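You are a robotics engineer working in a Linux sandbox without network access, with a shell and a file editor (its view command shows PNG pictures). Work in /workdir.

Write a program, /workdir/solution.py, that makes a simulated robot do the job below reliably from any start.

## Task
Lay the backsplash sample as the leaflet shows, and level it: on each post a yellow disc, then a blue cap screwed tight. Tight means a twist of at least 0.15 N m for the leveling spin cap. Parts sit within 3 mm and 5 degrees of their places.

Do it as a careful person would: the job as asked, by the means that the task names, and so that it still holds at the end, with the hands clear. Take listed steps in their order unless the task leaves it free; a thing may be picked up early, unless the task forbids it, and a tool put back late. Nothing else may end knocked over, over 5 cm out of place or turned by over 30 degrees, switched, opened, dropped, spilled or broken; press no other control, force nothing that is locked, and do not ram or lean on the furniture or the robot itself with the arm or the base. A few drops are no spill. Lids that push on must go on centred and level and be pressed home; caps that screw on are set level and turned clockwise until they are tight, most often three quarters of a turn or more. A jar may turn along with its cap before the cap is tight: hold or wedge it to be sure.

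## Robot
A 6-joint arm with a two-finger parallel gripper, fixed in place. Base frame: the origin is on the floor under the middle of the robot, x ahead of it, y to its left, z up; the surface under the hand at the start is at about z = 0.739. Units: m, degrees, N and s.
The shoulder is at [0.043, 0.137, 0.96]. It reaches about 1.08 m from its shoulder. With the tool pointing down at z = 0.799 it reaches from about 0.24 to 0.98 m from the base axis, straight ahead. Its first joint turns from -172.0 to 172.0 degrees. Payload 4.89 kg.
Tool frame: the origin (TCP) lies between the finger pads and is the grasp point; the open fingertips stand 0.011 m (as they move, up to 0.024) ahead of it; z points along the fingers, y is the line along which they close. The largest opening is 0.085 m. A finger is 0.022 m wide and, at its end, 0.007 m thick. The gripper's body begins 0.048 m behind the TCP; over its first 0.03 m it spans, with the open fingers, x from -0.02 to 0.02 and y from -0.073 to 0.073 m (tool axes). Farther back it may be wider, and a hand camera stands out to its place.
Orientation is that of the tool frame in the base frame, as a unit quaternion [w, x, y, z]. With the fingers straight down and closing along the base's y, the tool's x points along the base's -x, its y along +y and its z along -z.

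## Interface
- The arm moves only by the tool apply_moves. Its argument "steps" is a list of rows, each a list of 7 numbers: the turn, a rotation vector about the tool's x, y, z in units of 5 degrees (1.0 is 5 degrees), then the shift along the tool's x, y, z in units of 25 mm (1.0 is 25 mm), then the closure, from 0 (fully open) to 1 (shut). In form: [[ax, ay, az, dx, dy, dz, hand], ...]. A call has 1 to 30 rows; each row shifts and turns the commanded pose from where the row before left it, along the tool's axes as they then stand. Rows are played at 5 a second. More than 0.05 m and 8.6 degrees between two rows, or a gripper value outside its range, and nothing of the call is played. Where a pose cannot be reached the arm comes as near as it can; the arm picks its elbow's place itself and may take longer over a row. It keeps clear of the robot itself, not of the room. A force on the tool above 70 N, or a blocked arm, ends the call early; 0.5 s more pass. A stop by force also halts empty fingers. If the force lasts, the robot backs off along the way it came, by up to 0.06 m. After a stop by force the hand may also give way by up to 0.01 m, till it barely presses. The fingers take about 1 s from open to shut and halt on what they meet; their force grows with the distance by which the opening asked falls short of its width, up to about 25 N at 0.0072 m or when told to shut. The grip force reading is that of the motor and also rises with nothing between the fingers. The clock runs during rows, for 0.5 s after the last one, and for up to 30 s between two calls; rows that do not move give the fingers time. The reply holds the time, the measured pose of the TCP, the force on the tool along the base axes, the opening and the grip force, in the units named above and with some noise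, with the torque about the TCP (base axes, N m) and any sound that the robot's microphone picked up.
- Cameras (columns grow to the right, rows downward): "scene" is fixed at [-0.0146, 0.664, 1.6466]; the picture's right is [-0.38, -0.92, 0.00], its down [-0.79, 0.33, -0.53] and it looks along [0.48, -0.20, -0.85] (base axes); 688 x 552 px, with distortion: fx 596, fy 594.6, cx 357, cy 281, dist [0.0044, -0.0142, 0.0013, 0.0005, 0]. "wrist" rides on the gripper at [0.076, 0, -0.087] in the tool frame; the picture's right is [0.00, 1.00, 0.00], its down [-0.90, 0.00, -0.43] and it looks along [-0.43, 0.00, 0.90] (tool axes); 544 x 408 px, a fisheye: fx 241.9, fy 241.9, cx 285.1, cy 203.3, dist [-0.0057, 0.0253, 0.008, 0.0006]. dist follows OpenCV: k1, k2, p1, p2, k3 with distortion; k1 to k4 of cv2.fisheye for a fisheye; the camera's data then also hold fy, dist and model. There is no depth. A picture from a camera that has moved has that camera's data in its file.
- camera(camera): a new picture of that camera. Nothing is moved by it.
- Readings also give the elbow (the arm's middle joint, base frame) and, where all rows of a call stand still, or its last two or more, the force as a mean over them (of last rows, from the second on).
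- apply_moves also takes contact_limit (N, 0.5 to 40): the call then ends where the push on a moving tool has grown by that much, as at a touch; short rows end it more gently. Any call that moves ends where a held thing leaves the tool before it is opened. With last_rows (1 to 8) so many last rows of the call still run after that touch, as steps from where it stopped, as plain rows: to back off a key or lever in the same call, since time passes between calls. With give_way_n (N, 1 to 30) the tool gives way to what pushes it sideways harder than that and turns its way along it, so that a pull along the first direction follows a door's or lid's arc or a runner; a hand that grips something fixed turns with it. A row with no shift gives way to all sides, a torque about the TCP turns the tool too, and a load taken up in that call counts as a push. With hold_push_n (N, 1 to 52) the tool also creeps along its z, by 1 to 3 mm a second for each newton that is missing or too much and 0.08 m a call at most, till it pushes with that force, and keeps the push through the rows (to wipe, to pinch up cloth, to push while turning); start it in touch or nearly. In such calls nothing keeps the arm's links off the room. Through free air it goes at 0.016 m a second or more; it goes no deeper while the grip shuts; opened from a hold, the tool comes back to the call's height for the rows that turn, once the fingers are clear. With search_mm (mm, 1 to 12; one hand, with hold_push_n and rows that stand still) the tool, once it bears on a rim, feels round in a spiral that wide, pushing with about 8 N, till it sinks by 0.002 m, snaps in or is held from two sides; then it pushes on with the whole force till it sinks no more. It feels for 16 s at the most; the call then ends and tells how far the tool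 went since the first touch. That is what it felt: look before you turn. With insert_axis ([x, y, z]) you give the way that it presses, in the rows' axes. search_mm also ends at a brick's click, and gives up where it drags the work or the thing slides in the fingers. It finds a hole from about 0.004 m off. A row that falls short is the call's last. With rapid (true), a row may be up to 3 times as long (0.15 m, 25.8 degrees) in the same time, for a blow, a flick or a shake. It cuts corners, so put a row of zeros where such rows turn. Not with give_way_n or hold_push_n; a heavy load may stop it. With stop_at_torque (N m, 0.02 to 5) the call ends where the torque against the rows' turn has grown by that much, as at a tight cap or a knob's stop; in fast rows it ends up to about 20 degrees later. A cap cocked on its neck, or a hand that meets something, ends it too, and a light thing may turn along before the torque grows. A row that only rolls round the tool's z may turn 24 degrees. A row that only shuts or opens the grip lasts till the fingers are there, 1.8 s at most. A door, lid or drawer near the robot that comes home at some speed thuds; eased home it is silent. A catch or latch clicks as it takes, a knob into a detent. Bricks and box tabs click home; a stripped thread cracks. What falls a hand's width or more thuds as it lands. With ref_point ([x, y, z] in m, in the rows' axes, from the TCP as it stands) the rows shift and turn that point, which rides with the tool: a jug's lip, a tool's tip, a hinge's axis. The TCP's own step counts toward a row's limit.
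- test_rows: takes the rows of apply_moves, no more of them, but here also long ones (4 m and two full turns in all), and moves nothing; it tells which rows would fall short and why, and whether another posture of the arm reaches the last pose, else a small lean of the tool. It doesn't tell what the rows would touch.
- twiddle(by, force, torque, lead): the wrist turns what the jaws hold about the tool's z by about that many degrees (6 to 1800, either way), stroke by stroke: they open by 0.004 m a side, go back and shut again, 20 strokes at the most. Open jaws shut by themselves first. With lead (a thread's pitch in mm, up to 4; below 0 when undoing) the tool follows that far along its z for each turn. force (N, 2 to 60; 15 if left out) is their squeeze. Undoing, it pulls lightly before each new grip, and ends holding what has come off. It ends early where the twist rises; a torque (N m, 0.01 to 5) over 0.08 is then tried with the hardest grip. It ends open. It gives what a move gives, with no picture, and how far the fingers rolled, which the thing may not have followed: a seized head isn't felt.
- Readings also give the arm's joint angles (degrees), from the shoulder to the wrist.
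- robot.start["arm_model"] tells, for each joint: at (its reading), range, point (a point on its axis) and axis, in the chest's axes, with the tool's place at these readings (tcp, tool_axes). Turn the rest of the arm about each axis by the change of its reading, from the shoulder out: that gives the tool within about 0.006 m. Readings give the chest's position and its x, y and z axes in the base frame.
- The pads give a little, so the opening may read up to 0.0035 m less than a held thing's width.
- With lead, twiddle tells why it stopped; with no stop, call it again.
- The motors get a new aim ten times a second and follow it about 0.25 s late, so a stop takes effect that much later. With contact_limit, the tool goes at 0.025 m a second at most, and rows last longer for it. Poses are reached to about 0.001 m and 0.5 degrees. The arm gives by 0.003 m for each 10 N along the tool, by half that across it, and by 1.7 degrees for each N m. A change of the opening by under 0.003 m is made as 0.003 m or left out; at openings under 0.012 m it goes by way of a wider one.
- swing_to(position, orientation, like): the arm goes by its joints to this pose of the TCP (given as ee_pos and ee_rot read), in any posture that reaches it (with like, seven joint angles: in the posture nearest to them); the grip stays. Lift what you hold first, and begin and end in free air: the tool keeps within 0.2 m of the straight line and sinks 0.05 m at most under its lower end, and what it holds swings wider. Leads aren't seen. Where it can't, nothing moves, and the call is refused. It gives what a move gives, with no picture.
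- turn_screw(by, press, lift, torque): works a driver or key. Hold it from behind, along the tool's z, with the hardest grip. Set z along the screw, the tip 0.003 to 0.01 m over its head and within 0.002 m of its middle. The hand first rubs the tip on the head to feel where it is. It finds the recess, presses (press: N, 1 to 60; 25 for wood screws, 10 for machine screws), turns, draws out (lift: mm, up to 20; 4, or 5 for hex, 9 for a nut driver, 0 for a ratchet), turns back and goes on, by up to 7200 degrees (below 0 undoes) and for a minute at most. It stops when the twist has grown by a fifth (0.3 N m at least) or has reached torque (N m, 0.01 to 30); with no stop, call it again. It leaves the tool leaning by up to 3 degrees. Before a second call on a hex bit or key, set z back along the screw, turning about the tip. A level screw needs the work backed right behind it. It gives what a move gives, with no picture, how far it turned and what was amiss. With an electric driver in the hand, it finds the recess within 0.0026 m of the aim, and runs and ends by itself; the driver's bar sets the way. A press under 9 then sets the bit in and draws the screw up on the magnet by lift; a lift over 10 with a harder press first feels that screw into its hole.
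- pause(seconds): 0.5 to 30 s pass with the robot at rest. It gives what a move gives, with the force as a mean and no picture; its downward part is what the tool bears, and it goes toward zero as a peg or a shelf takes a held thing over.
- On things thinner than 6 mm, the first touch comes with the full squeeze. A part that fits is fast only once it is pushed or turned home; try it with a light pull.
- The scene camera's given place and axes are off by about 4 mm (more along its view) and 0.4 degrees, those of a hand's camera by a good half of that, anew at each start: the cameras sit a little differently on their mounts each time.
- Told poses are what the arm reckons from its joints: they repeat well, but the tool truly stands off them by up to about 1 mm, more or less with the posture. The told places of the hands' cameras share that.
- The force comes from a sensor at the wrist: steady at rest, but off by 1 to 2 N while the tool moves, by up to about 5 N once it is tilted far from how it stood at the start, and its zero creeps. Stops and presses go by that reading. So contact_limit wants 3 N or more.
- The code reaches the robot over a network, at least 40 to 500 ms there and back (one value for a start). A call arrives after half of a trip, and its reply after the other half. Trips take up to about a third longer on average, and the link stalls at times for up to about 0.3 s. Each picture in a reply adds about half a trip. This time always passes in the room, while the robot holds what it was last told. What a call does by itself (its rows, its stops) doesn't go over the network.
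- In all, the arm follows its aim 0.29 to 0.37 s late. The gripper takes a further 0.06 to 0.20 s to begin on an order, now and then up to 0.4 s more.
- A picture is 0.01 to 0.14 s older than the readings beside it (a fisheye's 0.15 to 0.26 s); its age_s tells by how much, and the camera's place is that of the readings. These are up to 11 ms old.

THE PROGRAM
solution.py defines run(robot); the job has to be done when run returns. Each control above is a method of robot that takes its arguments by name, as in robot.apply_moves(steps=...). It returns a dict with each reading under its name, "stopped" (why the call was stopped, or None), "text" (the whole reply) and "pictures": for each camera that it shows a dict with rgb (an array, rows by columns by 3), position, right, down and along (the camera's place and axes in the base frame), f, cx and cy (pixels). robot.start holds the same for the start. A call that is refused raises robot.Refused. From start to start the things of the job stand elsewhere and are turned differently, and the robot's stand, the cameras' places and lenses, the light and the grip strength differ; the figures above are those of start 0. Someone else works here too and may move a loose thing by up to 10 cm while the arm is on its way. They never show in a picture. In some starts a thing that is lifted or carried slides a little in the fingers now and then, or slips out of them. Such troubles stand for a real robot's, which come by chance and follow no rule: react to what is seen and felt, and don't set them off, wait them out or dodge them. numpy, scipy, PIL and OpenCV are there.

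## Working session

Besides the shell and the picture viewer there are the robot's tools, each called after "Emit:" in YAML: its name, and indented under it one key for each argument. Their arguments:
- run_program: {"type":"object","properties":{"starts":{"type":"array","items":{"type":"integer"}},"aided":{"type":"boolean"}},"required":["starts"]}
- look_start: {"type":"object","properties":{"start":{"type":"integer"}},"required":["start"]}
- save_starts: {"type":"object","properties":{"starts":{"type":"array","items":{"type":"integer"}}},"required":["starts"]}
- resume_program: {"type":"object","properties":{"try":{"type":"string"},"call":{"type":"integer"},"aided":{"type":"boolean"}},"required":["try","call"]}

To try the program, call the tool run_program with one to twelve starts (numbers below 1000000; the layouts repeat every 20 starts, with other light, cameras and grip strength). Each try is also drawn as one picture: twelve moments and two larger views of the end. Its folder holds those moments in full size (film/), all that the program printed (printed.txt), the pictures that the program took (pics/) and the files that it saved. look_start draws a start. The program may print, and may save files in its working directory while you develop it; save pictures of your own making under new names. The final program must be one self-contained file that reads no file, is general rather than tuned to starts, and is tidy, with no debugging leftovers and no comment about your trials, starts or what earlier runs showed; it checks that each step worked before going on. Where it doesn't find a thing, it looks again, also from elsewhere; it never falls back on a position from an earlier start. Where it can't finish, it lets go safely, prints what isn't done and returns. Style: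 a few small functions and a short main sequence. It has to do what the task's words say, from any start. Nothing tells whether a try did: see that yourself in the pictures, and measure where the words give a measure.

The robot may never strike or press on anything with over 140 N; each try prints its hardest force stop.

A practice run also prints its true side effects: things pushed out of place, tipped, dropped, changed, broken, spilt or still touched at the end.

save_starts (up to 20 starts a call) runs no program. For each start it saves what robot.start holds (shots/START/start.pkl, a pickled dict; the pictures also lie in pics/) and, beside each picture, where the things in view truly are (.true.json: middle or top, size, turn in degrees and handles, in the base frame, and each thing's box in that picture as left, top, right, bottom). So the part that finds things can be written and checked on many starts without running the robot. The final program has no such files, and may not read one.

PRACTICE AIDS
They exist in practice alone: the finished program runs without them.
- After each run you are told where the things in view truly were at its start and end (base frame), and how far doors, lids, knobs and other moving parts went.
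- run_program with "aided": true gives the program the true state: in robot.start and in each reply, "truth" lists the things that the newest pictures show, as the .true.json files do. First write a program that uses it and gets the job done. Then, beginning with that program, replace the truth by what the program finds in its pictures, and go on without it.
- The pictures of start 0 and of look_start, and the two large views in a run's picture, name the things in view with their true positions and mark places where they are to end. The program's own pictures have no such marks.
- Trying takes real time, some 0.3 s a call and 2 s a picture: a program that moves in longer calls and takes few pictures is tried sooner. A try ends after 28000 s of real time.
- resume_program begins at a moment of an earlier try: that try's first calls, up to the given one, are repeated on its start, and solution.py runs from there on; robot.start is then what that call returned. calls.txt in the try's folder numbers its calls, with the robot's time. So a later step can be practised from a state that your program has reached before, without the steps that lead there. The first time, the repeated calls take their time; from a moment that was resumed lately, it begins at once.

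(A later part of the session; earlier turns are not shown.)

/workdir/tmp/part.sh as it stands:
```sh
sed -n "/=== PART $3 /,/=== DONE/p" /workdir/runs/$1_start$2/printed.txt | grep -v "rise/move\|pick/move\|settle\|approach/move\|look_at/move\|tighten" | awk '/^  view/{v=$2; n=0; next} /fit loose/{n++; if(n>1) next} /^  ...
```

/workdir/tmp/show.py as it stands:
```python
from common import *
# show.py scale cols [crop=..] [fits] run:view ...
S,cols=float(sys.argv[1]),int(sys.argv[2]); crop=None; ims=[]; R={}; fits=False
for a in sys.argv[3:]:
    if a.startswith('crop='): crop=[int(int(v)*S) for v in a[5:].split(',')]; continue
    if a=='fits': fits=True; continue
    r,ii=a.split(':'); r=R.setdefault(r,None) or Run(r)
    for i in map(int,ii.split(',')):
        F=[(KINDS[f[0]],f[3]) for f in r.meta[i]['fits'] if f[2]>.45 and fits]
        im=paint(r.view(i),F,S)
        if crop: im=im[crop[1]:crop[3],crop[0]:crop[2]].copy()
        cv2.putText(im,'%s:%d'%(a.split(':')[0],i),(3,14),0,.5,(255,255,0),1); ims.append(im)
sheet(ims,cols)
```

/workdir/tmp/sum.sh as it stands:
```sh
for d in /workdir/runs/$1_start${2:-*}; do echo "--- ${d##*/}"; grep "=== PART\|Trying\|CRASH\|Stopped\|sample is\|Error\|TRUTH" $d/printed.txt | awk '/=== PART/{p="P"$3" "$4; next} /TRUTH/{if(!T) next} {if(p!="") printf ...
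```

```bash
cd /workdir && sh tmp/sum.sh 014 "*" 1 | grep -v "no loose liner\|87/180\|/177" | cut -c1-200 | head -170
```

```text
--- 014_start16
P0 white: INJECTED DROP at [-76.6 -68.6  82.1]
TRUTH [-133, -74, 8]/1/0 [280, -82, 0]/0/0 [-279, 78, 0]/0/0 [280, -3, 0]/0/0 FOUND [-134, -74, 15]/0
P2 half: INJECTED DROP at [-115.1   -7.7   66.8]
TRUTH [-115, -9, 6]/0/5 [251, 158, 0]/0/0 FOUND [-115, -8, 9]/0
P3 green: INJECTED DROP at [ -0.2 -11.   70.8]
TRUTH [1, -8, 11]/6/6 FOUND [0, -8, 17]/0
a green tile does not lie flat in its pocket
TRUTH [-2, -10, 8]/3/2 FOUND [-1, -10, 12]/0
P5 white: INJECTED DROP at [-177.9   61.6   82.3]
TRUTH [-267, 75, 0]/0/0 [280, -3, 0]/0/0 FOUND [-267, 75, 6]/0
P6 white: INJECTED DROP at [76.5 42.2 38.6]
TRUTH [76, 45, 6]/0/5 FOUND [77, 45, 12]/0
P7 liner: INJECTED DROP at [-76.4  79.1  81.5]
a liner lies out of reach
a liner lies out of reach
the arm fell short of its aim
Stopped: a liner could not be put in its place. Not in place: liner, disc, disc, disc, disc, cap, cap, cap, cap.
--- 014_start2
P0 white: INJECTED DROP at [-76.2 -64.   39.4]
TRUTH [-76, -67, 6]/0/5 [280, -81, 0]/0/0 [-281, 78, 0]/0/0 [279, -2, 0]/0/0 FOUND [-76, -68, 15]/0
P1 white: INJECTED DROP at [ 77.6 -68.1  66.8]
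TRUTH [77, -68, 6]/1/5 [-281, 78, 0]/0/0 [279, -2, 0]/0/0 FOUND [77, -69, 13]/0
P3 green: INJECTED DROP at [  0.3 -10.7  72. ]
TRUTH [1, -7, 11]/5/6 FOUND [2, -8, 15]/0
a green tile does not lie flat in its pocket
TRUTH [2, -7, 8]/5/0 FOUND [2, -8, 14]/0
a green tile does not lie flat in its pocket
TRUTH [1, -7, 8]/4/0 FOUND [2, -8, 15]/0
a green tile would not go into its pocket
TRUTH [81, -230, -20]/0/0 FOUND [81, -230, -13]/0
P5 white: INJECTED DROP at [-76.3  46.   59.9]
TRUTH [-77, 44, 6]/0/5 [279, -2, 0]/0/0 FOUND [-77, 44, 14]/0
P6 white: INJECTED DROP at [76.5 46.5 71. ]
TRUTH [76, 46, 6]/0/5 FOUND [76, 46, 12]/0
P7 liner: INJECTED DROP at [-76.4  80.   67. ]
TRUTH [-78, 80, 6]/0/0 [-280, 193, 2]/0/0 FOUND [-77, 79, 16]/0
P9 disc: INJECTED DROP at [-295.8  -55.9   82.1]
TRUTH [-380, -65, -6]/3/14 [-406, 8, -3]/0/0 [-405, 83, -3]/0/0 [-406, 158, -3]/0/0 FOUND [-378, -65, 1]/0
P11 disc: INJECTED DROP at [-72.1  -6.7  82.5]
TRUTH [-194, 16, -11]/-4/180 [-406, 158, -3]/0/0 FOUND [-195, 17, -10]/0
something is in the fingers' way at a disc
TRUTH [-194, 16, -11]/-4/180 [-406, 158, -3]/0/0 FOUND [-194, 16, -6]/0
P13 cap: INJECTED DROP at [343.7 101.2  66.5]
TRUTH [440, -110, -7]/-18/31 [343, 101, -2]/-15/0 [358, 206, -2]/-12/0 FOUND [343, 100, 8]/0 [358, 206, 8]/0
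P14 cap: INJECTED DROP at [-37.9  14.5  74.9]
TRUTH [441, -110, -7]/-17/30 [-39, 15, 36]/60/0 FOUND [-38, 15, 46]/0
P15 cap: INJECTED DROP at [219.3 -70.2  82.2]
TRUTH [290, -82, -2]/7/0 FOUND [290, -83, 12]/0 [458, 234, -13]/24
P16 cap: a cap needs a straighter grip
TRUTH  FOUND [53, -231, -4]/0
The sample is laid and its caps are tight.
--- 014_start24
P0 white: INJECTED DROP at [-76.9 -64.6  37.6]
TRUTH [-76, -67, 7]/0/5 [280, -82, 1]/0/0 [-280, 79, 1]/0/0 [280, -3, 1]/0/0 FOUND [-76, -68, 16]/0
P1 white: INJECTED DROP at [ 76.1 -64.7  37.5]
TRUTH [77, -67, 7]/0/5 [-280, 79, 1]/0/0 [280, -3, 1]/0/0 FOUND [77, -68, 13]/0
P3 green: INJECTED DROP at [-175.2   -4.5   82.2]
TRUTH [-279, 0, 1]/0/0 FOUND [-279, 0, 5]/0
P4 half: a part slipped out of the fingers
TRUTH [250, 156, 1]/0/0 FOUND [250, 156, 7]/0
P6 white: a part slipped out of the fingers
TRUTH [280, -3, 1]/0/0 FOUND [280, -3, 6]/0
P7 liner: INJECTED DROP at [-176.7  111.7   82.3]
TRUTH [-256, 147, 4]/-9/89 [-280, 194, 4]/0/0 FOUND [-253, 152, 14]/86
the fingers missed a liner
TRUTH [-257, 144, 4]/-11/89 [-280, 194, 4]/0/0 FOUND [-252, 150, -2]/89
the fingers missed a liner
TRUTH [-257, 144, 4]/-11/89 [-280, 194, 4]/0/0 FOUND [-254, 150, -3]/91
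a liner is not where it was seen
TRUTH [-257, 144, 4]/-11/89 [-280, 194, 4]/0/0 FOUND [-254, 150, 3]/88
a liner needs a straighter grip
TRUTH [25, -251, -14]/80/90 [-280, 194, 4]/0/0 FOUND [17, -250, -14]/79
P8 liner: a liner needs a straighter grip
a liner lies out of reach
Stopped: a liner could not be put in its place. Not in place: liner, disc, disc, disc, disc, cap, cap, cap, cap.
--- 014_start3
P0 white: INJECTED DROP at [-75.9 -67.9  81.6]
TRUTH [-169, -74, 8]/0/7 [280, -81, 2]/0/0 [-280, 78, 2]/0/0 [280, -1, 2]/0/0 FOUND [-171, -74, 10]/6 [300, 4, -7]/0
P1 white: INJECTED DROP at [ 77.  -67.8  70.4]
TRUTH [78, -66, 8]/0/5 [-280, 78, 2]/0/0 [280, -1, 2]/0/0 FOUND [77, -68, 14]/0
P4 half: INJECTED DROP at [250.2 157.5  65.9]
TRUTH [250, 158, 2]/0/0 FOUND [250, 157, 7]/0
P9 disc: INJECTED DROP at [-260.2  -51.4   82.4]
TRUTH [-356, -61, -4]/10/16 [-405, 9, -1]/0/0 [-405, 84, -1]/0/0 [-405, 159, -1]/0/0 FOUND [-360, -61, -11]/13
P10 disc: INJECTED DROP at [-38.5  14.7  49.2]
TRUTH [-38, 17, 13]/15/0 [-405, 84, -1]/0/0 [-405, 159, -1]/0/0 FOUND [-38, 16, 13]/0 [345, 13, -4]/32
P11 disc: a disc is not where it was seen
TRUTH [-405, 84, -1]/0/0 [-405, 159, -1]/0/0 FOUND [368, 112, 0]/29
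a disc is not where it was seen
TRUTH [-405, 84, -1]/0/0 [-405, 159, -1]/0/0 FOUND [449, -22, 2]/0
a disc is not where it was seen
TRUTH [-405, 84, -1]/0/0 [-405, 159, -1]/0/0 FOUND [449, -30, -1]/11 [447, 117, -8]/0 [378, 124, 0]/8
a disc is not where it was seen
TRUTH [-405, 84, -1]/0/0 [-405, 159, -1]/0/0 FOUND 
a disc is not where it was seen
TRUTH [-405, 84, -1]/0/0 [-405, 159, -1]/0/0 FOUND [377, 127, -5]/0
a disc is not where it was seen
TRUTH [-405, 84, -1]/0/0 [-405, 159, -1]/0/0 FOUND 
a disc is not where it was seen
TRUTH [-405, 84, -1]/0/0 [-405, 159, -1]/0/0 FOUND [446, 98, 11]/0
a disc is not where it was seen
TRUTH [-405, 84, -1]/0/0 [-405, 159, -1]/0/0 FOUND 
INJECTED DROP at [ 38.4 -38.   59.4]
TRUTH [38, -36, 13]/26/0 [-405, 159, -1]/0/0 FOUND [38, -36, 14]/0
P13 cap: INJECTED DROP at [-115.   -37.4   67.6]
TRUTH [440, -62, -4]/-27/32 [401, 51, 0]/18/0 [-115, -38, 38]/20/0 FOUND [-115, -38, 42]/0
P14 cap: INJECTED DROP at [-38.8  15.7  82.6]
TRUTH [440, -62, -5]/-27/32 [43, 22, 22]/73/0 FOUND [43, 21, 30]/0
P16 cap: INJECTED DROP at [387.4 -48.2  81.4]
TRUTH [443, -55, -6]/17/27 FOUND [448, -56, 1]/20
a cap is not where it was seen
TRUTH [470, -151, -12]/24/0 FOUND [470, -152, -3]/0
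The sample is laid and its caps are tight.
--- 014_start6
P0 white: a part slipped out of the fingers
TRUTH [-280, -63, 1]/0/0 [281, -81, 1]/0/0 [-280, 79, 1]/0/0 [280, -1, 1]/0/0 FOUND [-279, -64, 7]/0
something is in the fingers' way at a white tile
TRUTH [-280, -63, 1]/0/0 [281, -81, 1]/0/0 [-280, 79, 1]/0/0 [280, -1, 1]/0/0 FOUND [-279, -64, 6]/0
something is in the fingers' way at a white tile
TRUTH [-280, -63, 1]/0/0 [281, -81, 1]/0/0 [-280, 79, 1]/0/0 [280, -1, 1]/0/0 FOUND [-279, -64, 6]/0
something is in the fingers' way at a white tile
TRUTH [-280, -63, 1]/0/0 [281, -81, 1]/0/0 [-280, 79, 1]/0/0 [280, -1, 1]/0/0 FOUND 
P2 half: INJECTED DROP at [250.3  78.5  65.9]
TRUTH [250, 79, 1]/0/0 [250, 159, 1]/0/0 FOUND [250, 78, 7]/0
P3 green: INJECTED DROP at [-280.    -0.2   82. ]
TRUTH [-280, 0, 1]/0/0 FOUND [-280, -1, 6]/0
P5 white: INJECTED DROP at [279.4  -1.3  66.8]
TRUTH [-280, -63, 1]/0/0 [280, -1, 1]/0/0 FOUND [279, -2, 6]/0
P6 white:     TRUTH [-280, -63, 1]/0/0 FOUND [-278, -63, 9]/0
INJECTED DROP at [76.8 45.  44.9]
TRUTH [76, 45, 7]/0/5 FOUND [76, 44, 13]/0
P8 liner: INJECTED DROP at [78.2 79.  47.8]
TRUTH [77, 80, 7]/0/0 FOUND [77, 80, 15]/0
P9 disc: INJECTED DROP at [-295.   -56.7   82. ]
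TRUTH [-397, -66, -2]/6/0 [-405, 9, -2]/0/0 [-405, 84, -2]/0/0 [-404, 159, -2]/0/0 FOUND [-398, -67, -1]/0
P11 disc: INJECTED DROP at [-257.4   42.3   81.7]
TRUTH [-359, 71, -6]/0/14 [-404, 159, -2]/0/0 FOUND [-364, 72, -11]/14
P13 cap: INJECTED DROP at [324.9 121.2  82.7]
TRUTH [347, -159, -13]/-85/0 [396, 32, -1]/8/0 [324, 121, -1]/76/0 FOUND [324, 120, 10]/0
P14 cap: INJECTED DROP at [-38.3  14.9  74.7]
TRUTH [-38, 16, 37]/-15/0 [396, 32, -1]/8/0 FOUND [-38, 16, 44]/0
P15 cap: INJECTED DROP at [287.8   9.5  82.5]
TRUTH [371, 30, -1]/9/0 FOUND [371, 29, 10]/0
P16 cap: INJECTED DROP at [174.7  36.7  82.7]
TRUTH  FOUND [252, 64, 10]/12
The sample is laid and its caps are tight.
--- 014_start9
P0 white: INJECTED DROP at [-178.3  -75.6   82.2]
TRUTH [-257, -79, -2]/-3/4 [280, -82, 0]/0/0 [-280, 78, 0]/0/0 [280, -2, 0]/0/0 FOUND [-258, -78, -5]/0
P1 white: INJECTED DROP at [ 75.8 -63.8  38.7]
TRUTH [76, -67, 8]/0/5 [-280, 78, 0]/0/0 [280, -2, 0]/0/0 FOUND [77, -67, 14]/0
P3 green: INJECTED DROP at [-174.7   -5.9   81.5]
TRUTH [-273, -3, 0]/0/0 FOUND [-273, -2, 5]/0
P4 half: INJECTED DROP at [114.6 -16.5  65.5]
TRUTH [114, -11, 4]/0/0 FOUND [115, -11, 8]/0
P5 white: INJECTED DROP at [-75.6  45.5  63.3]
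TRUTH [-77, 41, 4]/0/0 [280, -2, 0]/0/0 FOUND [-76, 41, 12]/0
P6 white: INJECTED DROP at [279.2  -1.8  66.8]
TRUTH [279, -2, 0]/0/0 FOUND [280, -3, 7]/0
P7 liner: INJECTED DROP at [-77.4  78.8  70.8]
TRUTH [-77, 79, 8]/0/0 [-281, 192, 4]/0/0 FOUND [-76, 79, 17]/0
P8 liner: a liner needs a straighter grip
TRUTH [58, -230, -16]/0/0 FOUND [58, -230, -10]/0
P10 disc: INJECTED DROP at [-404.7    7.7   82. ]
TRUTH [-405, 8, -2]/4/0 [-406, 82, -2]/0/0 [-406, 157, -2]/0/0 FOUND [-405, 8, 1]/0
P11 disc: the disc is not in the fingers as it should be
TRUTH [60, -229, -22]/13/0 [-406, 157, -2]/0/0 FOUND [60, -230, -20]/0
P12 disc: the disc is not in the fingers as it should be
TRUTH [-397, 150, -2]/-2/0 FOUND [-397, 152, -2]/0
```

```bash
cd /workdir && grep -A12 "#287 " runs/014_start24/printed.txt | cut -c1-200; sh tmp/part.sh 014 9 8 | head -30; sh tmp/part.sh 014 9 11 | head -14; sh tmp/part.sh 014 9 12 | head -24
```

```text
  #287 516s empty_hand/set_aside/move [  60.  -229.8  100.3] F [-0.8, -0.1, -0.3] Tz -0.03 op 0.0147 27.4  
  #288 517s empty_hand/set_aside/move [  60.2 -229.2   27.9] F [-1.2, -0.6, -0.5] Tz -0.1 op 0.0147 27.8  
  #289 520s empty_hand/set_aside/feel [  60.7 -229.3   13.2] F [-0.7, -0.7, -1.1] Tz -0.06 op 0.0152 27.3 STOP stopped in row 10: the force on the tool changed by as much as was asked 
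  #290 522s set_aside/release/grip [  58.5 -230.3   15.2] F [-1.1, -0.3, 0.2] Tz -0.07 op 0.0211 0.1  
  #291 525s empty_hand/set_aside/move [  90.1 -229.2   17.8] F [-1.0, -0.4, 0.7] Tz -0.08 op 0.0211 0.0  
  #292 527s clear_out/rise/move [  89.8 -229.4   81.9] F [-1.1, -0.6, 0.2] Tz -0.09 op 0.0211 0.1  
  #293 530s search/look_at/move [ 100.4 -189.9  171.1] F [0.2, -0.1, 0.3] Tz -0.01 op 0.0851 0.1  
  view 67 _search/search/look_at
    fit loose q=0.91 liner at [  24.4 -251.5  -15.5] tilt 79.9 ERR [-0.6 -0.4 -1.1] truetilt 90 dyaw 1.3
    TRUTH [25, -251, -14]/80/90 [-280, 194, 4]/0/0 FOUND [17, -250, -14]/79
    GRASP rel 4 lean 4 [50.23 98.6   0.8 ]
  #295 535s bring/approach/move [-303.   188.5   76.4] F [0.2, -0.1, 0.1] Tz -0.02 op 0.0464 0.2  
  view 68 fit/bring/approach
=== PART 8 liner [76.5 79.5 15. ] call 242
 GRASP rel 9 lean 9 [ 52.37 101.61 0.8 ]
v57 loose q=0.89 liner at [-280.3 192.4 4. ] tilt 0.0 ERR [0.3 0. 0.5] truetilt 0 dyaw -0.3
 GRASP rel 9 lean 9 [ 52.41 102.33 0.8 ]
 #247 396s pick/pick/feel [-277.3 190.9 25.9] F [-0.9, 0.4, -0.8] op 0.032 0.0 
 #249 399s pick/pick/grip [-277.4 190.9 27.1] F [-0.7, 0.6, -0.2] op 0.0204 30.1 
v58 look_in_hand q=0.79 liner at [-280.2 192.6 58.9] tilt 3.8 ERR [0.4 0.2 0.4] truetilt 0 dyaw -0.7
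v58 look_in_hand q=0.80 liner at [-280.4 192.7 57.3] tilt 4.0 ERR [ 0.2 0.3 -1.2] truetilt 0 dyaw -0.8
 HELD [ 0.46 -0.25 15.97] zaxis [7.54 0.04] yaw 0.27
Trying again: a liner needs a straighter grip
 #252 404s empty_hand/set_aside/move [ 60.6 -229.8 100.3] F [-0.5, 0.3, -0.6] op 0.0204 29.5 
 #253 406s empty_hand/set_aside/move [ 59.6 -230.3 30.2] F [-1.4, 0.2, -0.4] op 0.0204 29.6 
 #254 409s empty_hand/set_aside/feel [ 60.6 -230.2 7.7] F [-0.5, -0.4, 0.1] op 0.0204 29.9 TOUCH
 #255 410s set_aside/release/grip [ 60.6 -230.2 8.7] F [-0.9, -0.1, 0.8] op 0.0405 0.1 
 #256 412s empty_hand/set_aside/move [ 64.9 -229.8 38.4] F [-1.4, 0.0, 0.2] op 0.0405 0.1 
v59 loose q=0.91 liner at [ 58.1 -230.1 -17.3] tilt 0.0 ERR [-0.1 0. -0.8] truetilt 0 dyaw -0.5
 TRUTH [58, -230, -16]/0/0 FOUND [58, -230, -10]/0
 GRASP rel 0 lean 0 [24.7 73.17 0.34]
v60 loose q=0.81 liner at [ 57.9 -230.2 -16.9] tilt 0.0 ERR [-0.3 -0.1 -0.4] truetilt 0 dyaw -0.5
 GRASP rel 0 lean 0 [24.73 73.26 0.34]
 #264 426s pick/pick/feel [ 58. -230.2 5.2] F [0.2, -0.8, 0.7] op 0.032 0.1 
 #266 429s pick/pick/grip [ 58. -230.4 6.2] F [0.4, -0.7, 0.6] op 0.0201 30.1 
v61 look_in_hand q=0.86 liner at [ 57.7 -231.5 58.8] tilt 0.3 ERR [ 0.1 -0.6 -0.7] truetilt 0 dyaw 0.2
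 HELD [ 0.1 -0.28 15.57] zaxis [-0.33 0.01] yaw 0.13
 #269 433s bring/lay_tile/move [75.4 80.4 81.7] F [-0.4, -1.7, -1.2] op 0.0201 30.2 
 #270 436s bring/lay_tile/feel [76.5 80. 49.5] F [-0.5, -0.6, 0.1] op 0.0201 30.0 
v62 look_in_hand q=0.80 liner at [75.9 79.8 26.9] tilt 0.0 ERR [-0.7 -0.4 -0.6] truetilt 0 dyaw 0.1
v62 look_in_hand q=0.81 liner at [75.7 79.9 27.7] tilt 0.1 ERR [-0.9 -0.3 0.2] truetilt 0 dyaw 0.1
 HELD [ 0.67 -0.14 15.12] zaxis [-0.08 0.01] yaw 0.02
 #274 440s bring/lay_tile/feel [76.9 79.2 34.9] F [-0.7, 0.1, -0.5] op 0.0201 29.5 
=== PART 11 disc [ 38.3 -38. 14. ] call 323
 GRASP rel 0 lean 0 [64.03 34.03 0.79]
v74 loose q=0.95 disc at [-404.5 82.5 -2.3] tilt 0.0 ERR [1.1 0. 0.2] truetilt 0
 GRASP rel 0 lean 0 [64.01 34.01 0.79]
 #328 520s pick/pick/feel [-404.3 82.8 12. ] F [0.0, -0.4, -0.2] op 0.0541 0.0 
 #330 523s pick/pick/grip [-404.4 82.6 14.4] F [-0.9, -0.8, -0.5] op 0.0388 29.6 
v75 look_in_hand q=0.00 disc at [-404.4 82.4 64.6] tilt 0.0 ERR [0.4 0.6 0.1] truetilt 0
v75 look_in_hand q=0.26 disc at [-402. 95.2 65.5] tilt 0.4 ERR [ 2.8 13.4 1. ] truetilt 0
Trying again: the disc is not in the fingers as it should be
 #333 528s empty_hand/set_aside/move [ 60.9 -228.7 102.8] F [-0.3, -0.3, -0.4] op 0.0388 29.1 
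 #334 530s empty_hand/set_aside/move [ 59.6 -229. 23. ] F [-0.1, -0.2, 0.0] op 0.0388 29.7 
 #335 533s empty_hand/set_aside/feel [ 59.7 -229.7 -1.4] F [-0.8, -0.7, 0.3] op 0.0388 30.2 TOUCH
 #336 535s set_aside/release/grip [ 60. -229.6 -0.3] F [-0.3, -0.5, 0.0] op 0.0588 0.2 
 #337 536s empty_hand/set_aside/move [ 60. -229.8 29.6] F [0.0, -0.4, -1.2] op 0.0588 0.1 
=== PART 12 disc [114.8 15. 14. ] call 357
 GRASP rel 12 lean 12 [62.41 2.36 0.8 ]
v81 loose q=0.89 disc at [-405.2 158.2 -2.2] tilt 0.0 ERR [0.5 1.3 0.3] truetilt 0
 GRASP rel 12 lean 12 [63.29 17.92 0.8 ]
 #362 572s pick/pick/feel [-405. 155.4 11.3] F [-0.6, -0.5, -0.4] op 0.0537 0.0 
 #364 575s pick/pick/grip [-404.7 154.5 14.1] F [-0.1, -0.6, -0.9] op 0.0394 29.4 
v82 look_in_hand q=0.00 disc at [-405. 158.4 65.8] tilt 0.0 ERR [ 0. 2.2 -0.7] truetilt 0
v82 look_in_hand q=0.36 disc at [-406.3 180.6 67.2] tilt 3.4 ERR [-1.3 24.4 0.7] truetilt 0
Trying again: the disc is not in the fingers as it should be
 #367 578s empty_hand/set_aside/move [-317.9 82.2 86. ] F [0.2, 0.0, -0.1] op 0.0517 0.1 
v83 loose q=0.96 disc at [-397.2 152.3 -3.8] tilt 0.0 ERR [-0.4 1.9 -1.3] truetilt 0
 TRUTH [-397, 150, -2]/-2/0 FOUND [-397, 152, -2]/0
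 GRASP rel 12 lean 12 [ 59.61 -44.76 0.8 ]
v84 loose q=0.91 disc at [-397. 151. -2.4] tilt 0.0 ERR [-0.2 0.6 0.1] truetilt 0
 GRASP rel 12 lean 12 [ 59.62 -44.74 0.8 ]
 #375 588s pick/pick/feel [-393.6 149.1 11.8] F [-0.3, 0.0, -0.7] op 0.0513 0.1 
 #377 591s pick/pick/grip [-393.1 150.1 16.2] F [1.3, -1.1, 4.5] op 0.0394 29.5 
v85 look_in_hand q=0.63 disc at [-397.7 151.5 63.9] tilt 0.2 ERR [-0.9 1.1 -0.6] truetilt 0
v85 look_in_hand q=0.63 disc at [-397.2 151.2 64.6] tilt 0.3 ERR [-0.4 0.8 0.1] truetilt 0
 HELD [-1.11 -0.08 16.89] zaxis [-11.8 -0.01] yaw -0.06
 #380 597s bring/thread/move [115. 10.3 81.3] F [-1.2, 0.2, -0.7] op 0.0394 29.3 
v86 look_in_hand q=0.92 disc at [115.1 15. 63.1] tilt 0.2 ERR [ 0.7 1. -0.4] truetilt 0
 HELD [-1.26 -0.1 16.78] zaxis [-11.7 -0.02] yaw -0.06
 #383 602s bring/thread/feel [114.7 10.5 34.5] F [-0.9, -0.8, -0.4] op 0.0394 29.1 
```

```bash
cd /workdir && python3 tmp/show.py 2 3 crop=160,20,420,380 fits 14.24:53,66,67,72,73,56
```

```text
(no output)
```

View /workdir/tmp/a.png

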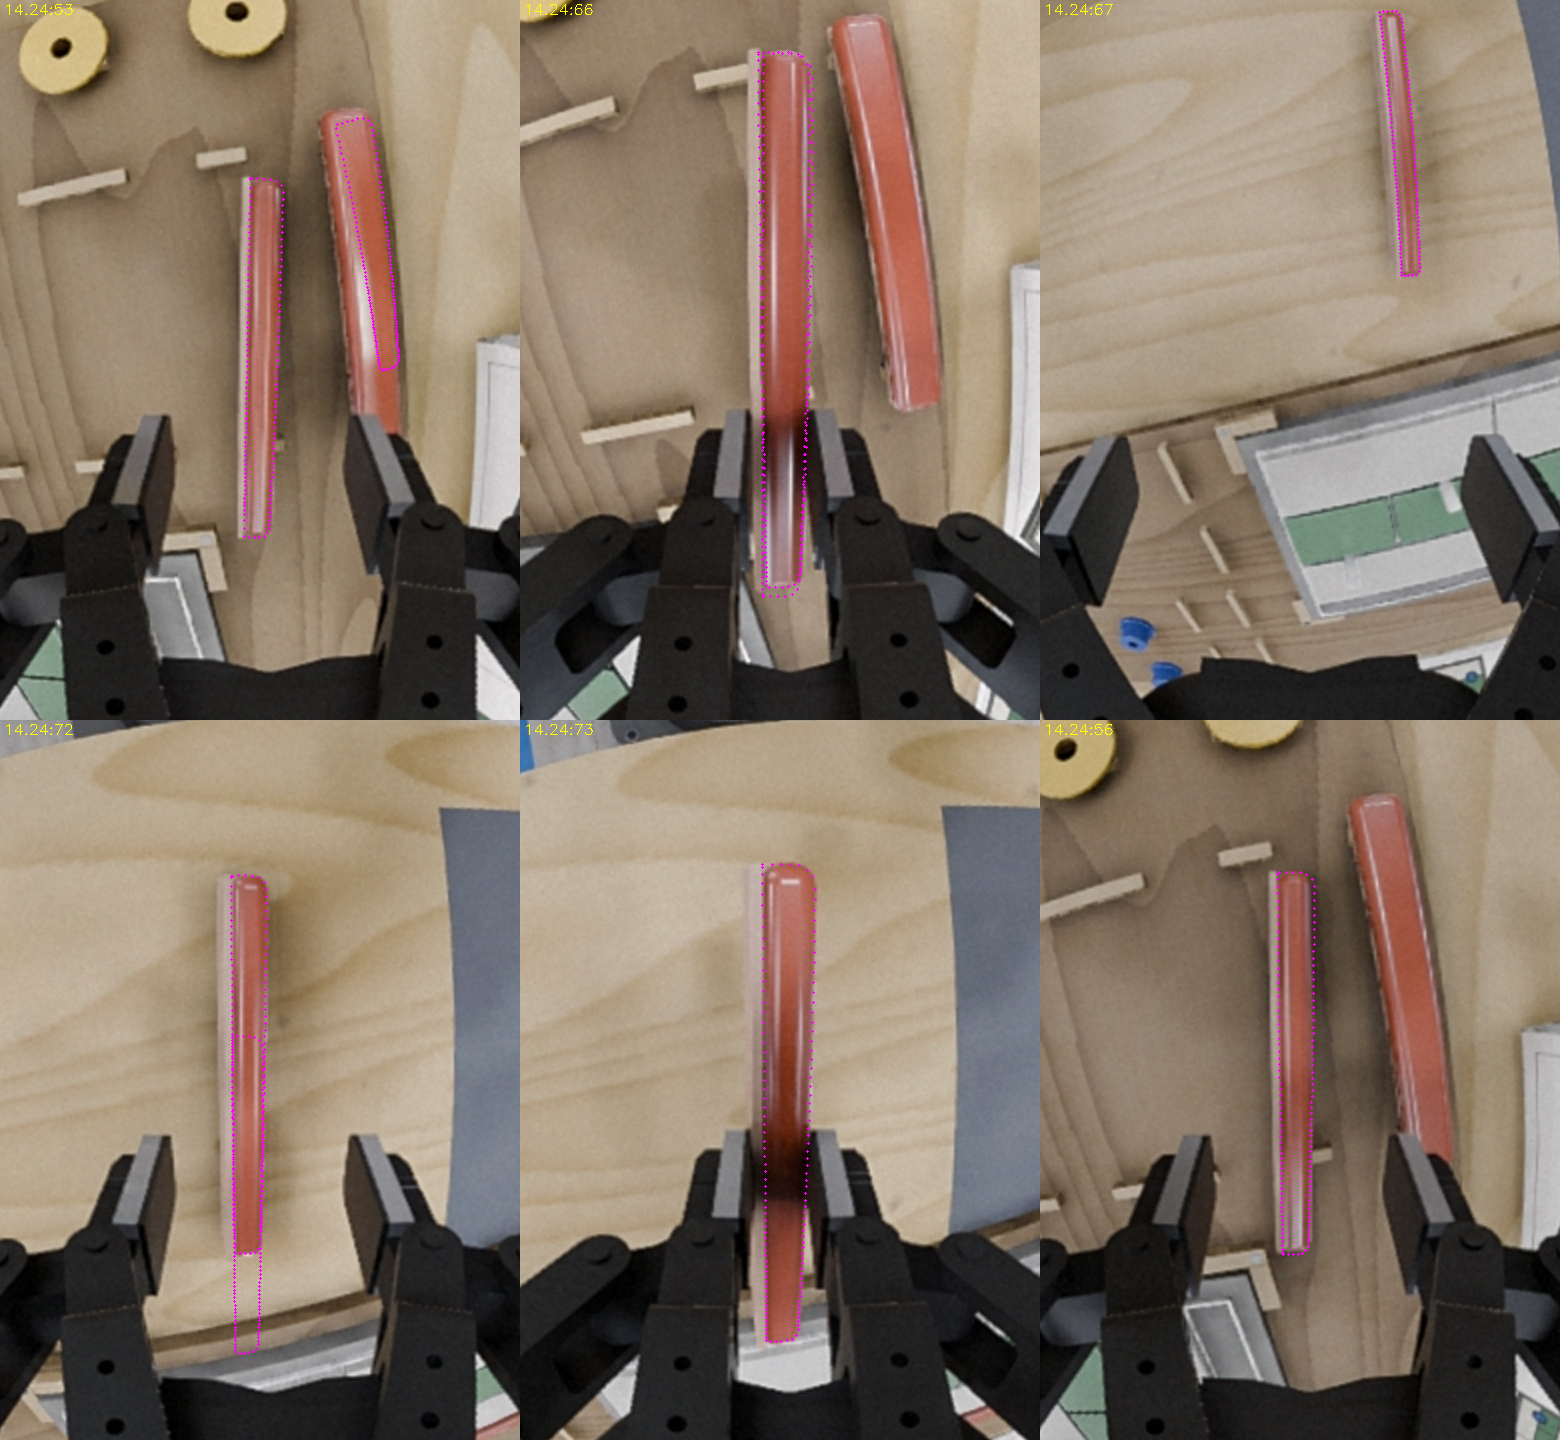

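```bash
cd /workdir && sh tmp/part.sh 014 3 10 | head -24;  sh tmp/part.sh 014 3 11 | head -30; sh tmp/part.sh 014 6 0 | head -24; grep -B6 -m1 "slipped" runs/014_start6/printed.txt | cut -c1-220
```

```text
=== PART 10 disc [-38.3 15. 14. ] call 265
 GRASP rel 0 lean 0 [59.85 29.85 0.58]
v60 loose q=0.93 disc at [-404.8 8.9 -3.1] tilt 0.0 ERR [ 0.4 -0.2 -1.8] truetilt 0
 GRASP rel 0 lean 0 [59.73 29.73 0.58]
 #270 591s pick/pick/feel [-404.9 8.9 11.1] F [0.1, 0.6, -0.4] op 0.0536 0.1 
 #272 595s pick/pick/grip [-404.8 8.7 13.1] F [-0.1, 0.2, -0.1] op 0.0392 44.8 
v61 look_in_hand q=0.90 disc at [-404.7 8.8 66.2] tilt 0.1 ERR [ 0.5 -0.3 -1.5] truetilt 0
 HELD [-0.26 -0.23 14.15] zaxis [0.14 0.01] yaw -0.00
 #275 601s bring/thread/move [-38.4 15.6 82.1] F [-0.4, 0.4, -0.4] op 0.0392 44.4 
v62 look_in_hand q=0.87 disc at [-38.5 16. 66. ] tilt 0.3 ERR [ 0. 0.1 -1.7] truetilt 0
 HELD [-0.44 0.07 14.09] zaxis [ 0.21 -0.01] yaw -0.00
 #278 607s bring/thread/feel [-38.5 14.7 49.2] F [-0.1, 0.1, -0.4] op 0.0508 0.1 
Trying again: INJECTED DROP at [-38.5 14.7 49.2]
v63 loose q=0.98 disc at [-38.2 15.8 10.7] tilt 0.0 ERR [-0.3 -0.9 -2. ] truetilt 0
 TRUTH [-38, 17, 13]/15/0 [-405, 84, -1]/0/0 [-405, 159, -1]/0/0 FOUND [-38, 16, 13]/0 [345, 13, -4]/32
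 GRASP rel 0 lean 0 [26.14 26.14 0.49]
v64 loose q=0.89 disc at [-37.4 16.7 10.3] tilt 0.0 ERR [ 0.5 0. -2.4] truetilt 0
 GRASP rel 0 lean 0 [26.09 26.09 0.49]
v65 check_disc q=0.88 disc at [-37.5 16.8 9.9] tilt 0.0 ERR [ 0.4 0.1 -2.8] truetilt 0
=== DONE disc at [-38.3 15. 12. ] tilt 0.0 ERR [-0.4 -1.7 -0.7] truetilt 0
=== PART 11 disc [ 38.2 -38. 14. ] call 285
 GRASP rel 0 lean 32 [-11.69 39.7 0.7 ]
v66 loose q=0.46 disc at [213.7 -6.5 16. ] tilt 0.0
Trying again: a disc is not where it was seen
v67 loose q=0.46 disc at [379.2 76.3 5.8] tilt 11.8
v68 loose q=0.47 disc at [443.9 94.9 1.1] tilt 0.0
v69 loose q=0.50 disc at [ 71.4 106.9 14.5] tilt 0.0
 TRUTH [-405, 84, -1]/0/0 [-405, 159, -1]/0/0 FOUND [368, 112, 0]/29
 GRASP rel 4 lean 25 [ 5.15 -50.08 0.79]
v70 loose q=0.53 disc at [221.1 5.4 18.6] tilt 7.7
Trying again: a disc is not where it was seen
v71 loose q=0.45 disc at [378.3 84.7 13.5] tilt 0.0
v72 loose q=0.49 disc at [378.9 87.4 2.8] tilt 0.0
v73 loose q=0.49 disc at [385.2 82.5 11.9] tilt 0.0
 TRUTH [-405, 84, -1]/0/0 [-405, 159, -1]/0/0 FOUND [449, -22, 2]/0
 GRASP rel 0 lean 0 [-11.83 33.17 0.64]
v74 loose q=0.46 disc at [440.2 -19.6 9.1] tilt 17.7
Trying again: a disc is not where it was seen
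v75 loose q=0.58 disc at [377.7 124. -1.5] tilt 8.2
v76 loose q=0.52 disc at [385.5 83.6 -3.9] tilt 0.0
v77 loose q=0.49 disc at [371.2 65.5 9.6] tilt 5.6
 TRUTH [-405, 84, -1]/0/0 [-405, 159, -1]/0/0 FOUND [449, -30, -1]/11 [447, 117, -8]/0 [378, 124, 0]/8
 GRASP rel 0 lean 8 [-0.81 14.28 0.76]
v78 loose q=0.46 disc at [376.6 129.2 -7.2] tilt 0.0
Trying again: a disc is not where it was seen
v79 loose q=0.46 disc at [147.2 95.8 -17.7] tilt 0.0
v80 loose q=0.48 disc at [377.4 130.1 -4.6] tilt 0.0
v81 loose q=0.46 disc at [384.3 83.2 -4.5] tilt 0.0
 TRUTH [-405, 84, -1]/0/0 [-405, 159, -1]/0/0 FOUND 
 GRASP rel 0 lean 11 [-13.03 -12.76 0.59]
=== PART 0 white tile [-76.5 -64.5 10. ] call 26
 GRASP rel 0 lean 0 [ 64.17 108.82 0.48]
v10 loose q=0.98 white tile at [-279.4 -82. 1.8] tilt 0.0 ERR [ 0.6 -0.9 0.5] truetilt 0 dyaw 0.3
 GRASP rel 0 lean 0 [ 64.17 108.83 0.48]
 #31 53s pick/pick/feel [-279.5 -82. 19.7] F [0.1, 0.5, 0.9] op 0.0613 0.0 
 #33 56s pick/pick/grip [-279.5 -82.3 22. ] F [-0.2, 0.7, 0.0] op 0.05 35.9 
Trying again: a part slipped out of the fingers
v11 loose q=0.99 white tile at [-279.3 -63.9 1.6] tilt 0.0 ERR [ 0.6 -1.2 0.3] truetilt 0 dyaw 0.0
 TRUTH [-280, -63, 1]/0/0 [281, -81, 1]/0/0 [-280, 79, 1]/0/0 [280, -1, 1]/0/0 FOUND [-279, -64, 7]/0
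 GRASP rel 0 lean 0 [ 63.59 107.55 0.49]
v12 loose q=0.98 white tile at [-279.9 -64. 1.7] tilt 0.0 ERR [ 0. -1.3 0.4] truetilt 0 dyaw 0.1
 GRASP rel 0 lean 0 [ 63.65 107.55 0.49]
 #42 76s pick/pick/feel [-280. -63.3 23.5] F [-1.1, -0.5, 1.5] op 0.0613 0.1 TOUCH
Trying again: something is in the fingers' way at a white tile
v13 loose q=1.00 white tile at [-279.4 -63.8 1.1] tilt 0.0 ERR [ 0.5 -1.1 -0.2] truetilt 0 dyaw 0.1
 TRUTH [-280, -63, 1]/0/0 [281, -81, 1]/0/0 [-280, 79, 1]/0/0 [280, -1, 1]/0/0 FOUND [-279, -64, 6]/0
 GRASP rel 0 lean 0 [ 65.53 109.44 0.5 ]
v14 loose q=0.98 white tile at [-279. -64. 0.8] tilt 0.0 ERR [ 0.9 -1.3 -0.5] truetilt 0 dyaw 0.1
 GRASP rel 0 lean 0 [ 65.5 109.43 0.5 ]
 #50 93s pick/pick/feel [-300.3 -63.7 22.1] F [-0.5, 0.3, 0.3] op 0.0613 0.0 TOUCH
Trying again: something is in the fingers' way at a white tile
v15 loose q=1.00 white tile at [-279.3 -63.6 1.1] tilt 0.0 ERR [ 0.6 -0.9 -0.2] truetilt 0 dyaw 0.1
 TRUTH [-280, -63, 1]/0/0 [281, -81, 1]/0/0 [-280, 79, 1]/0/0 [280, -1, 1]/0/0 FOUND [-279, -64, 6]/0
 GRASP rel 0 lean 0 [ 61.59 105.46 0.48]
  #30 51s pick/settle/move [-279.6  -82.1   33.3] F [0.1, 0.2, 0.5] Tz 0.01 op 0.0613 0.0  
  #31 53s pick/pick/feel [-279.5  -82.    19.7] F [0.1, 0.5, 0.9] Tz 0.02 op 0.0613 0.0  
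  #32 54s pick/pick/move [-279.5  -82.    21.9] F [0.3, 0.2, 0.0] Tz 0.01 op 0.0613 0.1  
  #33 56s pick/pick/grip [-279.5  -82.3   22. ] F [-0.2, 0.7, 0.0] Tz 0.01 op 0.05 35.9  
  #34 57s clear_out/rise/move [-279.7  -81.9   82.8] F [0.3, 0.1, -0.1] Tz 0.0 op 0.0289 1.7 STOP stopped in row 4: the held thing left the tool 
  #35 60s rise/move/grip [-279.7  -81.9   82.5] F [0.1, 0.4, 0.1] Tz 0.01 op 0.0392 0.0  
Trying again: a part slipped out of the fingers
```

```bash
cd /workdir && python3 tmp/show.py 1.3 2 fits 14.9:75,82 14.3:73,77
```

```text
(no output)
```

View /workdir/tmp/a.png

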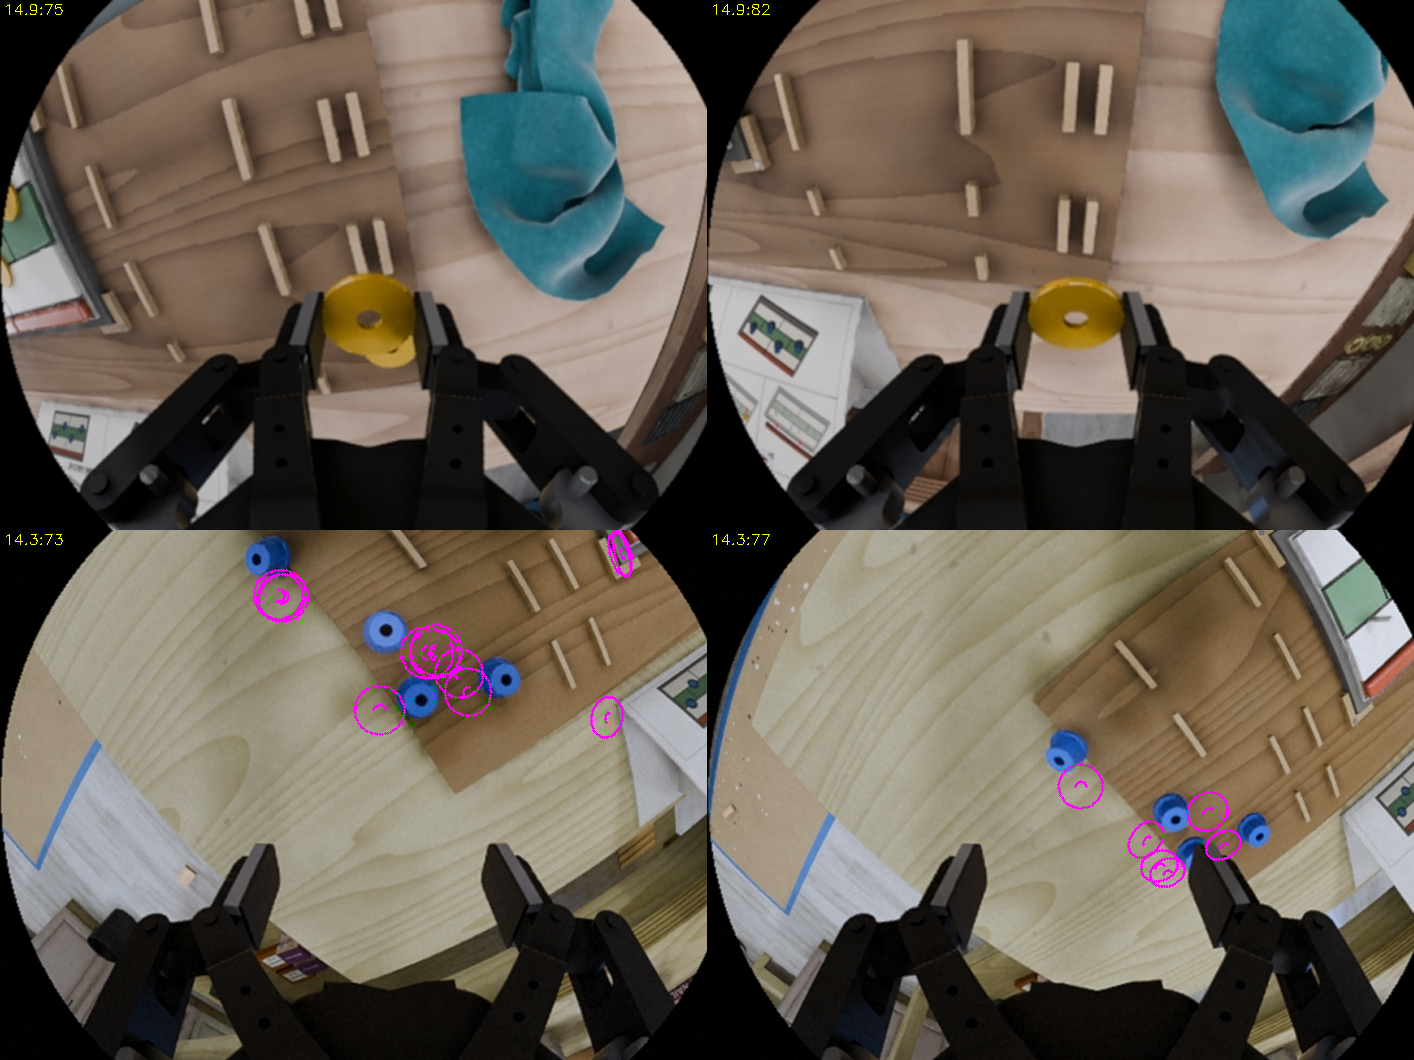

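```bash
cd /workdir && cat tmp/ev5.py tmp/ev3.py; nproc
```

```text
from common import *
import sol,os
from collections import defaultdict
from multiprocessing import Pool
def one(n):
    r=Run(n); out=[]; j=Job.__new__(Job); j.board=r.B; f0=sol.fit_loose; got=[]
    def f(v,k,g): s=f0(v,k,g); got.append(s); return s
    sol.fit_loose=f
    for i,m in enumerate(r.meta):
        w=m['where'].split('/')[-1]
        if w not in('look_at','approach') or not m['truth'] or (n=='13.1' and i>84): continue
        v=r.view(i)
        for kind in ([KINDS[m['kind']]] if m['kind'] else KINDS.values()):
            if kind.name not in os.environ.get('K',kind.name): continue
            T=[t for t in m['truth'] if t['name']==N[kind.name]]; mid=lambda p:apply(p,np.array([0,0,-kind.size[2]/2]))
            j.placed=[(k,r.B@p) for k,p,_ in LEAFLET[:m.get('done',17)] if 'done' in m or k is kind and any(norm(t['centre']-mid(r.B@p))<.003 for t in T)]
            got.clear(); j.loose(v,kind,v.tool,.7); G=[s for s in got if j.may_be_loose(kind,s.pose)]
            for t in T:
                P=shift(*t['centre'])
                if apart(P,v.tool)<(.04 if w=='approach' else .17) and j.may_be_loose(kind,P) and v.shows(v.pixels(P[None,:3,3]))[0]:
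                    out.append((kind.name,'true',w,'%s:%d'%(n,i),max([s.quality for s in G if norm(mid(s.pose)-t['centre'])<.02]+[0]),(inv(r.B)@P)[:3,3]*1000,t['tilt']))
            for s in G:
                if s.quality>.5 and not any(norm(mid(s.pose)-t['centre'])<.035 for t in T): out.append((kind.name,'false',w,'%s:%d'%(n,i),s.quality,(inv(r.B)@s.pose)[:3,3]*1000,tilt(s.pose)))
    sol.fit_loose=f0
    return out
if __name__=='__main__':
    with Pool(2) as p: R=[x for o in p.map(one,sys.argv[1:],1) for x in o]
    for k in KINDS:
        T=sorted([x for x in R if x[:2]==(k,'true')],key=lambda x:x[4]); F=sorted([x for x in R if x[:2]==(k,'false') and not(k=='cap' and x[4]>.8)],key=lambda x:-x[4])
        if T: print(k,len(T),'mean %.2f'%np.mean([x[4] for x in T]),'low',' '.join('%s=%.2f'%(x[3],x[4]) for x in T[:8] if x[4]<.75),'| false %d'%sum(x[4]>.6 for x in F),' '.join('%s=%.2f@%d,%d,%d/%d'%(x[3],x[4],*x[5],x[6]) for x in F[:3]))
from common import *
import sol
from collections import defaultdict
from multiprocessing import Pool
def truth_pose(kind,T): return shift(*T['centre'])@turn(z=T['yaw']+(90 if kind is HALF else 0))@shift(z=kind.size[2]/2)
def one(n):
    r=Run(n); out=[]
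    for i,m in enumerate(r.meta):
        if not m['truth']: continue
        w=m['where'].split('/')[-1]; v=None; seen=[]
        for name,guess,q,pose in m['fits']:
            kind={k.name:k for k in sol.KINDS}[name]
            T=[t for t in m['truth'] if t['name']==N[name] and norm(t['centre']-guess[:3,3])<.025]
            if not T: continue
            T=min(T,key=lambda t:norm(t['centre']-guess[:3,3]))
            if T['tilt']>3 or T['centre'] in seen: continue
            seen.append(T['centre']); P=truth_pose(kind,T); d=apart(P,m['tool'])
            ph='hand' if w=='look_in_hand' else 'hover' if w=='approach' and d<.03 else 'far' if w=='look_at' else None
            if not ph: continue
            v=v or r.view(i)
            if ph=='hand':
                class A: pass
                a=A(); a.look=lambda:v; a.opening=m['opening']; a.pose=m['tool']; a.held=inv(a.pose)@guess
                q=sol.best_fit(v,kind,[guess],sol.STILL).quality
                try: sol.look_in_hand(a,kind)
                except Trouble: q=0
                pose=a.pose@a.held
            else: q,pose=sol.fit_loose(v,kind,guess)
            e=(inv(m['tool']@DOWN)[:3,:3]@(apply(pose,np.array([0,0,-kind.size[2]/2]))-T['centre']))*1000
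            out.append((name,ph,n,i,np.r_[q,e,tilt(pose)]))
    return out
def report(runs,verbose=False):
    with Pool(4) as p: R=[x for o in p.map(one,runs) for x in o]
    S=defaultdict(list)
    for name,ph,n,i,x in R:
        S[name,ph].append(x)
        if verbose and ph!='far' and (x[0]<.7 or abs(x[3])>3.5 or norm(x[1:3])>2 or x[4]>5): print('  ',name,ph,'%s:%d'%(n,i),x)
    for k in sorted(S): a=np.array(S[k]); print('%-11s %-6s %3d'%(*k,len(a)),'mean',a.mean(0),'sd',a.std(0),'minq %.2f'%a[:,0].min(),'max',np.abs(a[:,1:]).max(0))
if __name__=='__main__': report([a for a in sys.argv[1:] if a!='-v'],'-v' in sys.argv)
2
```

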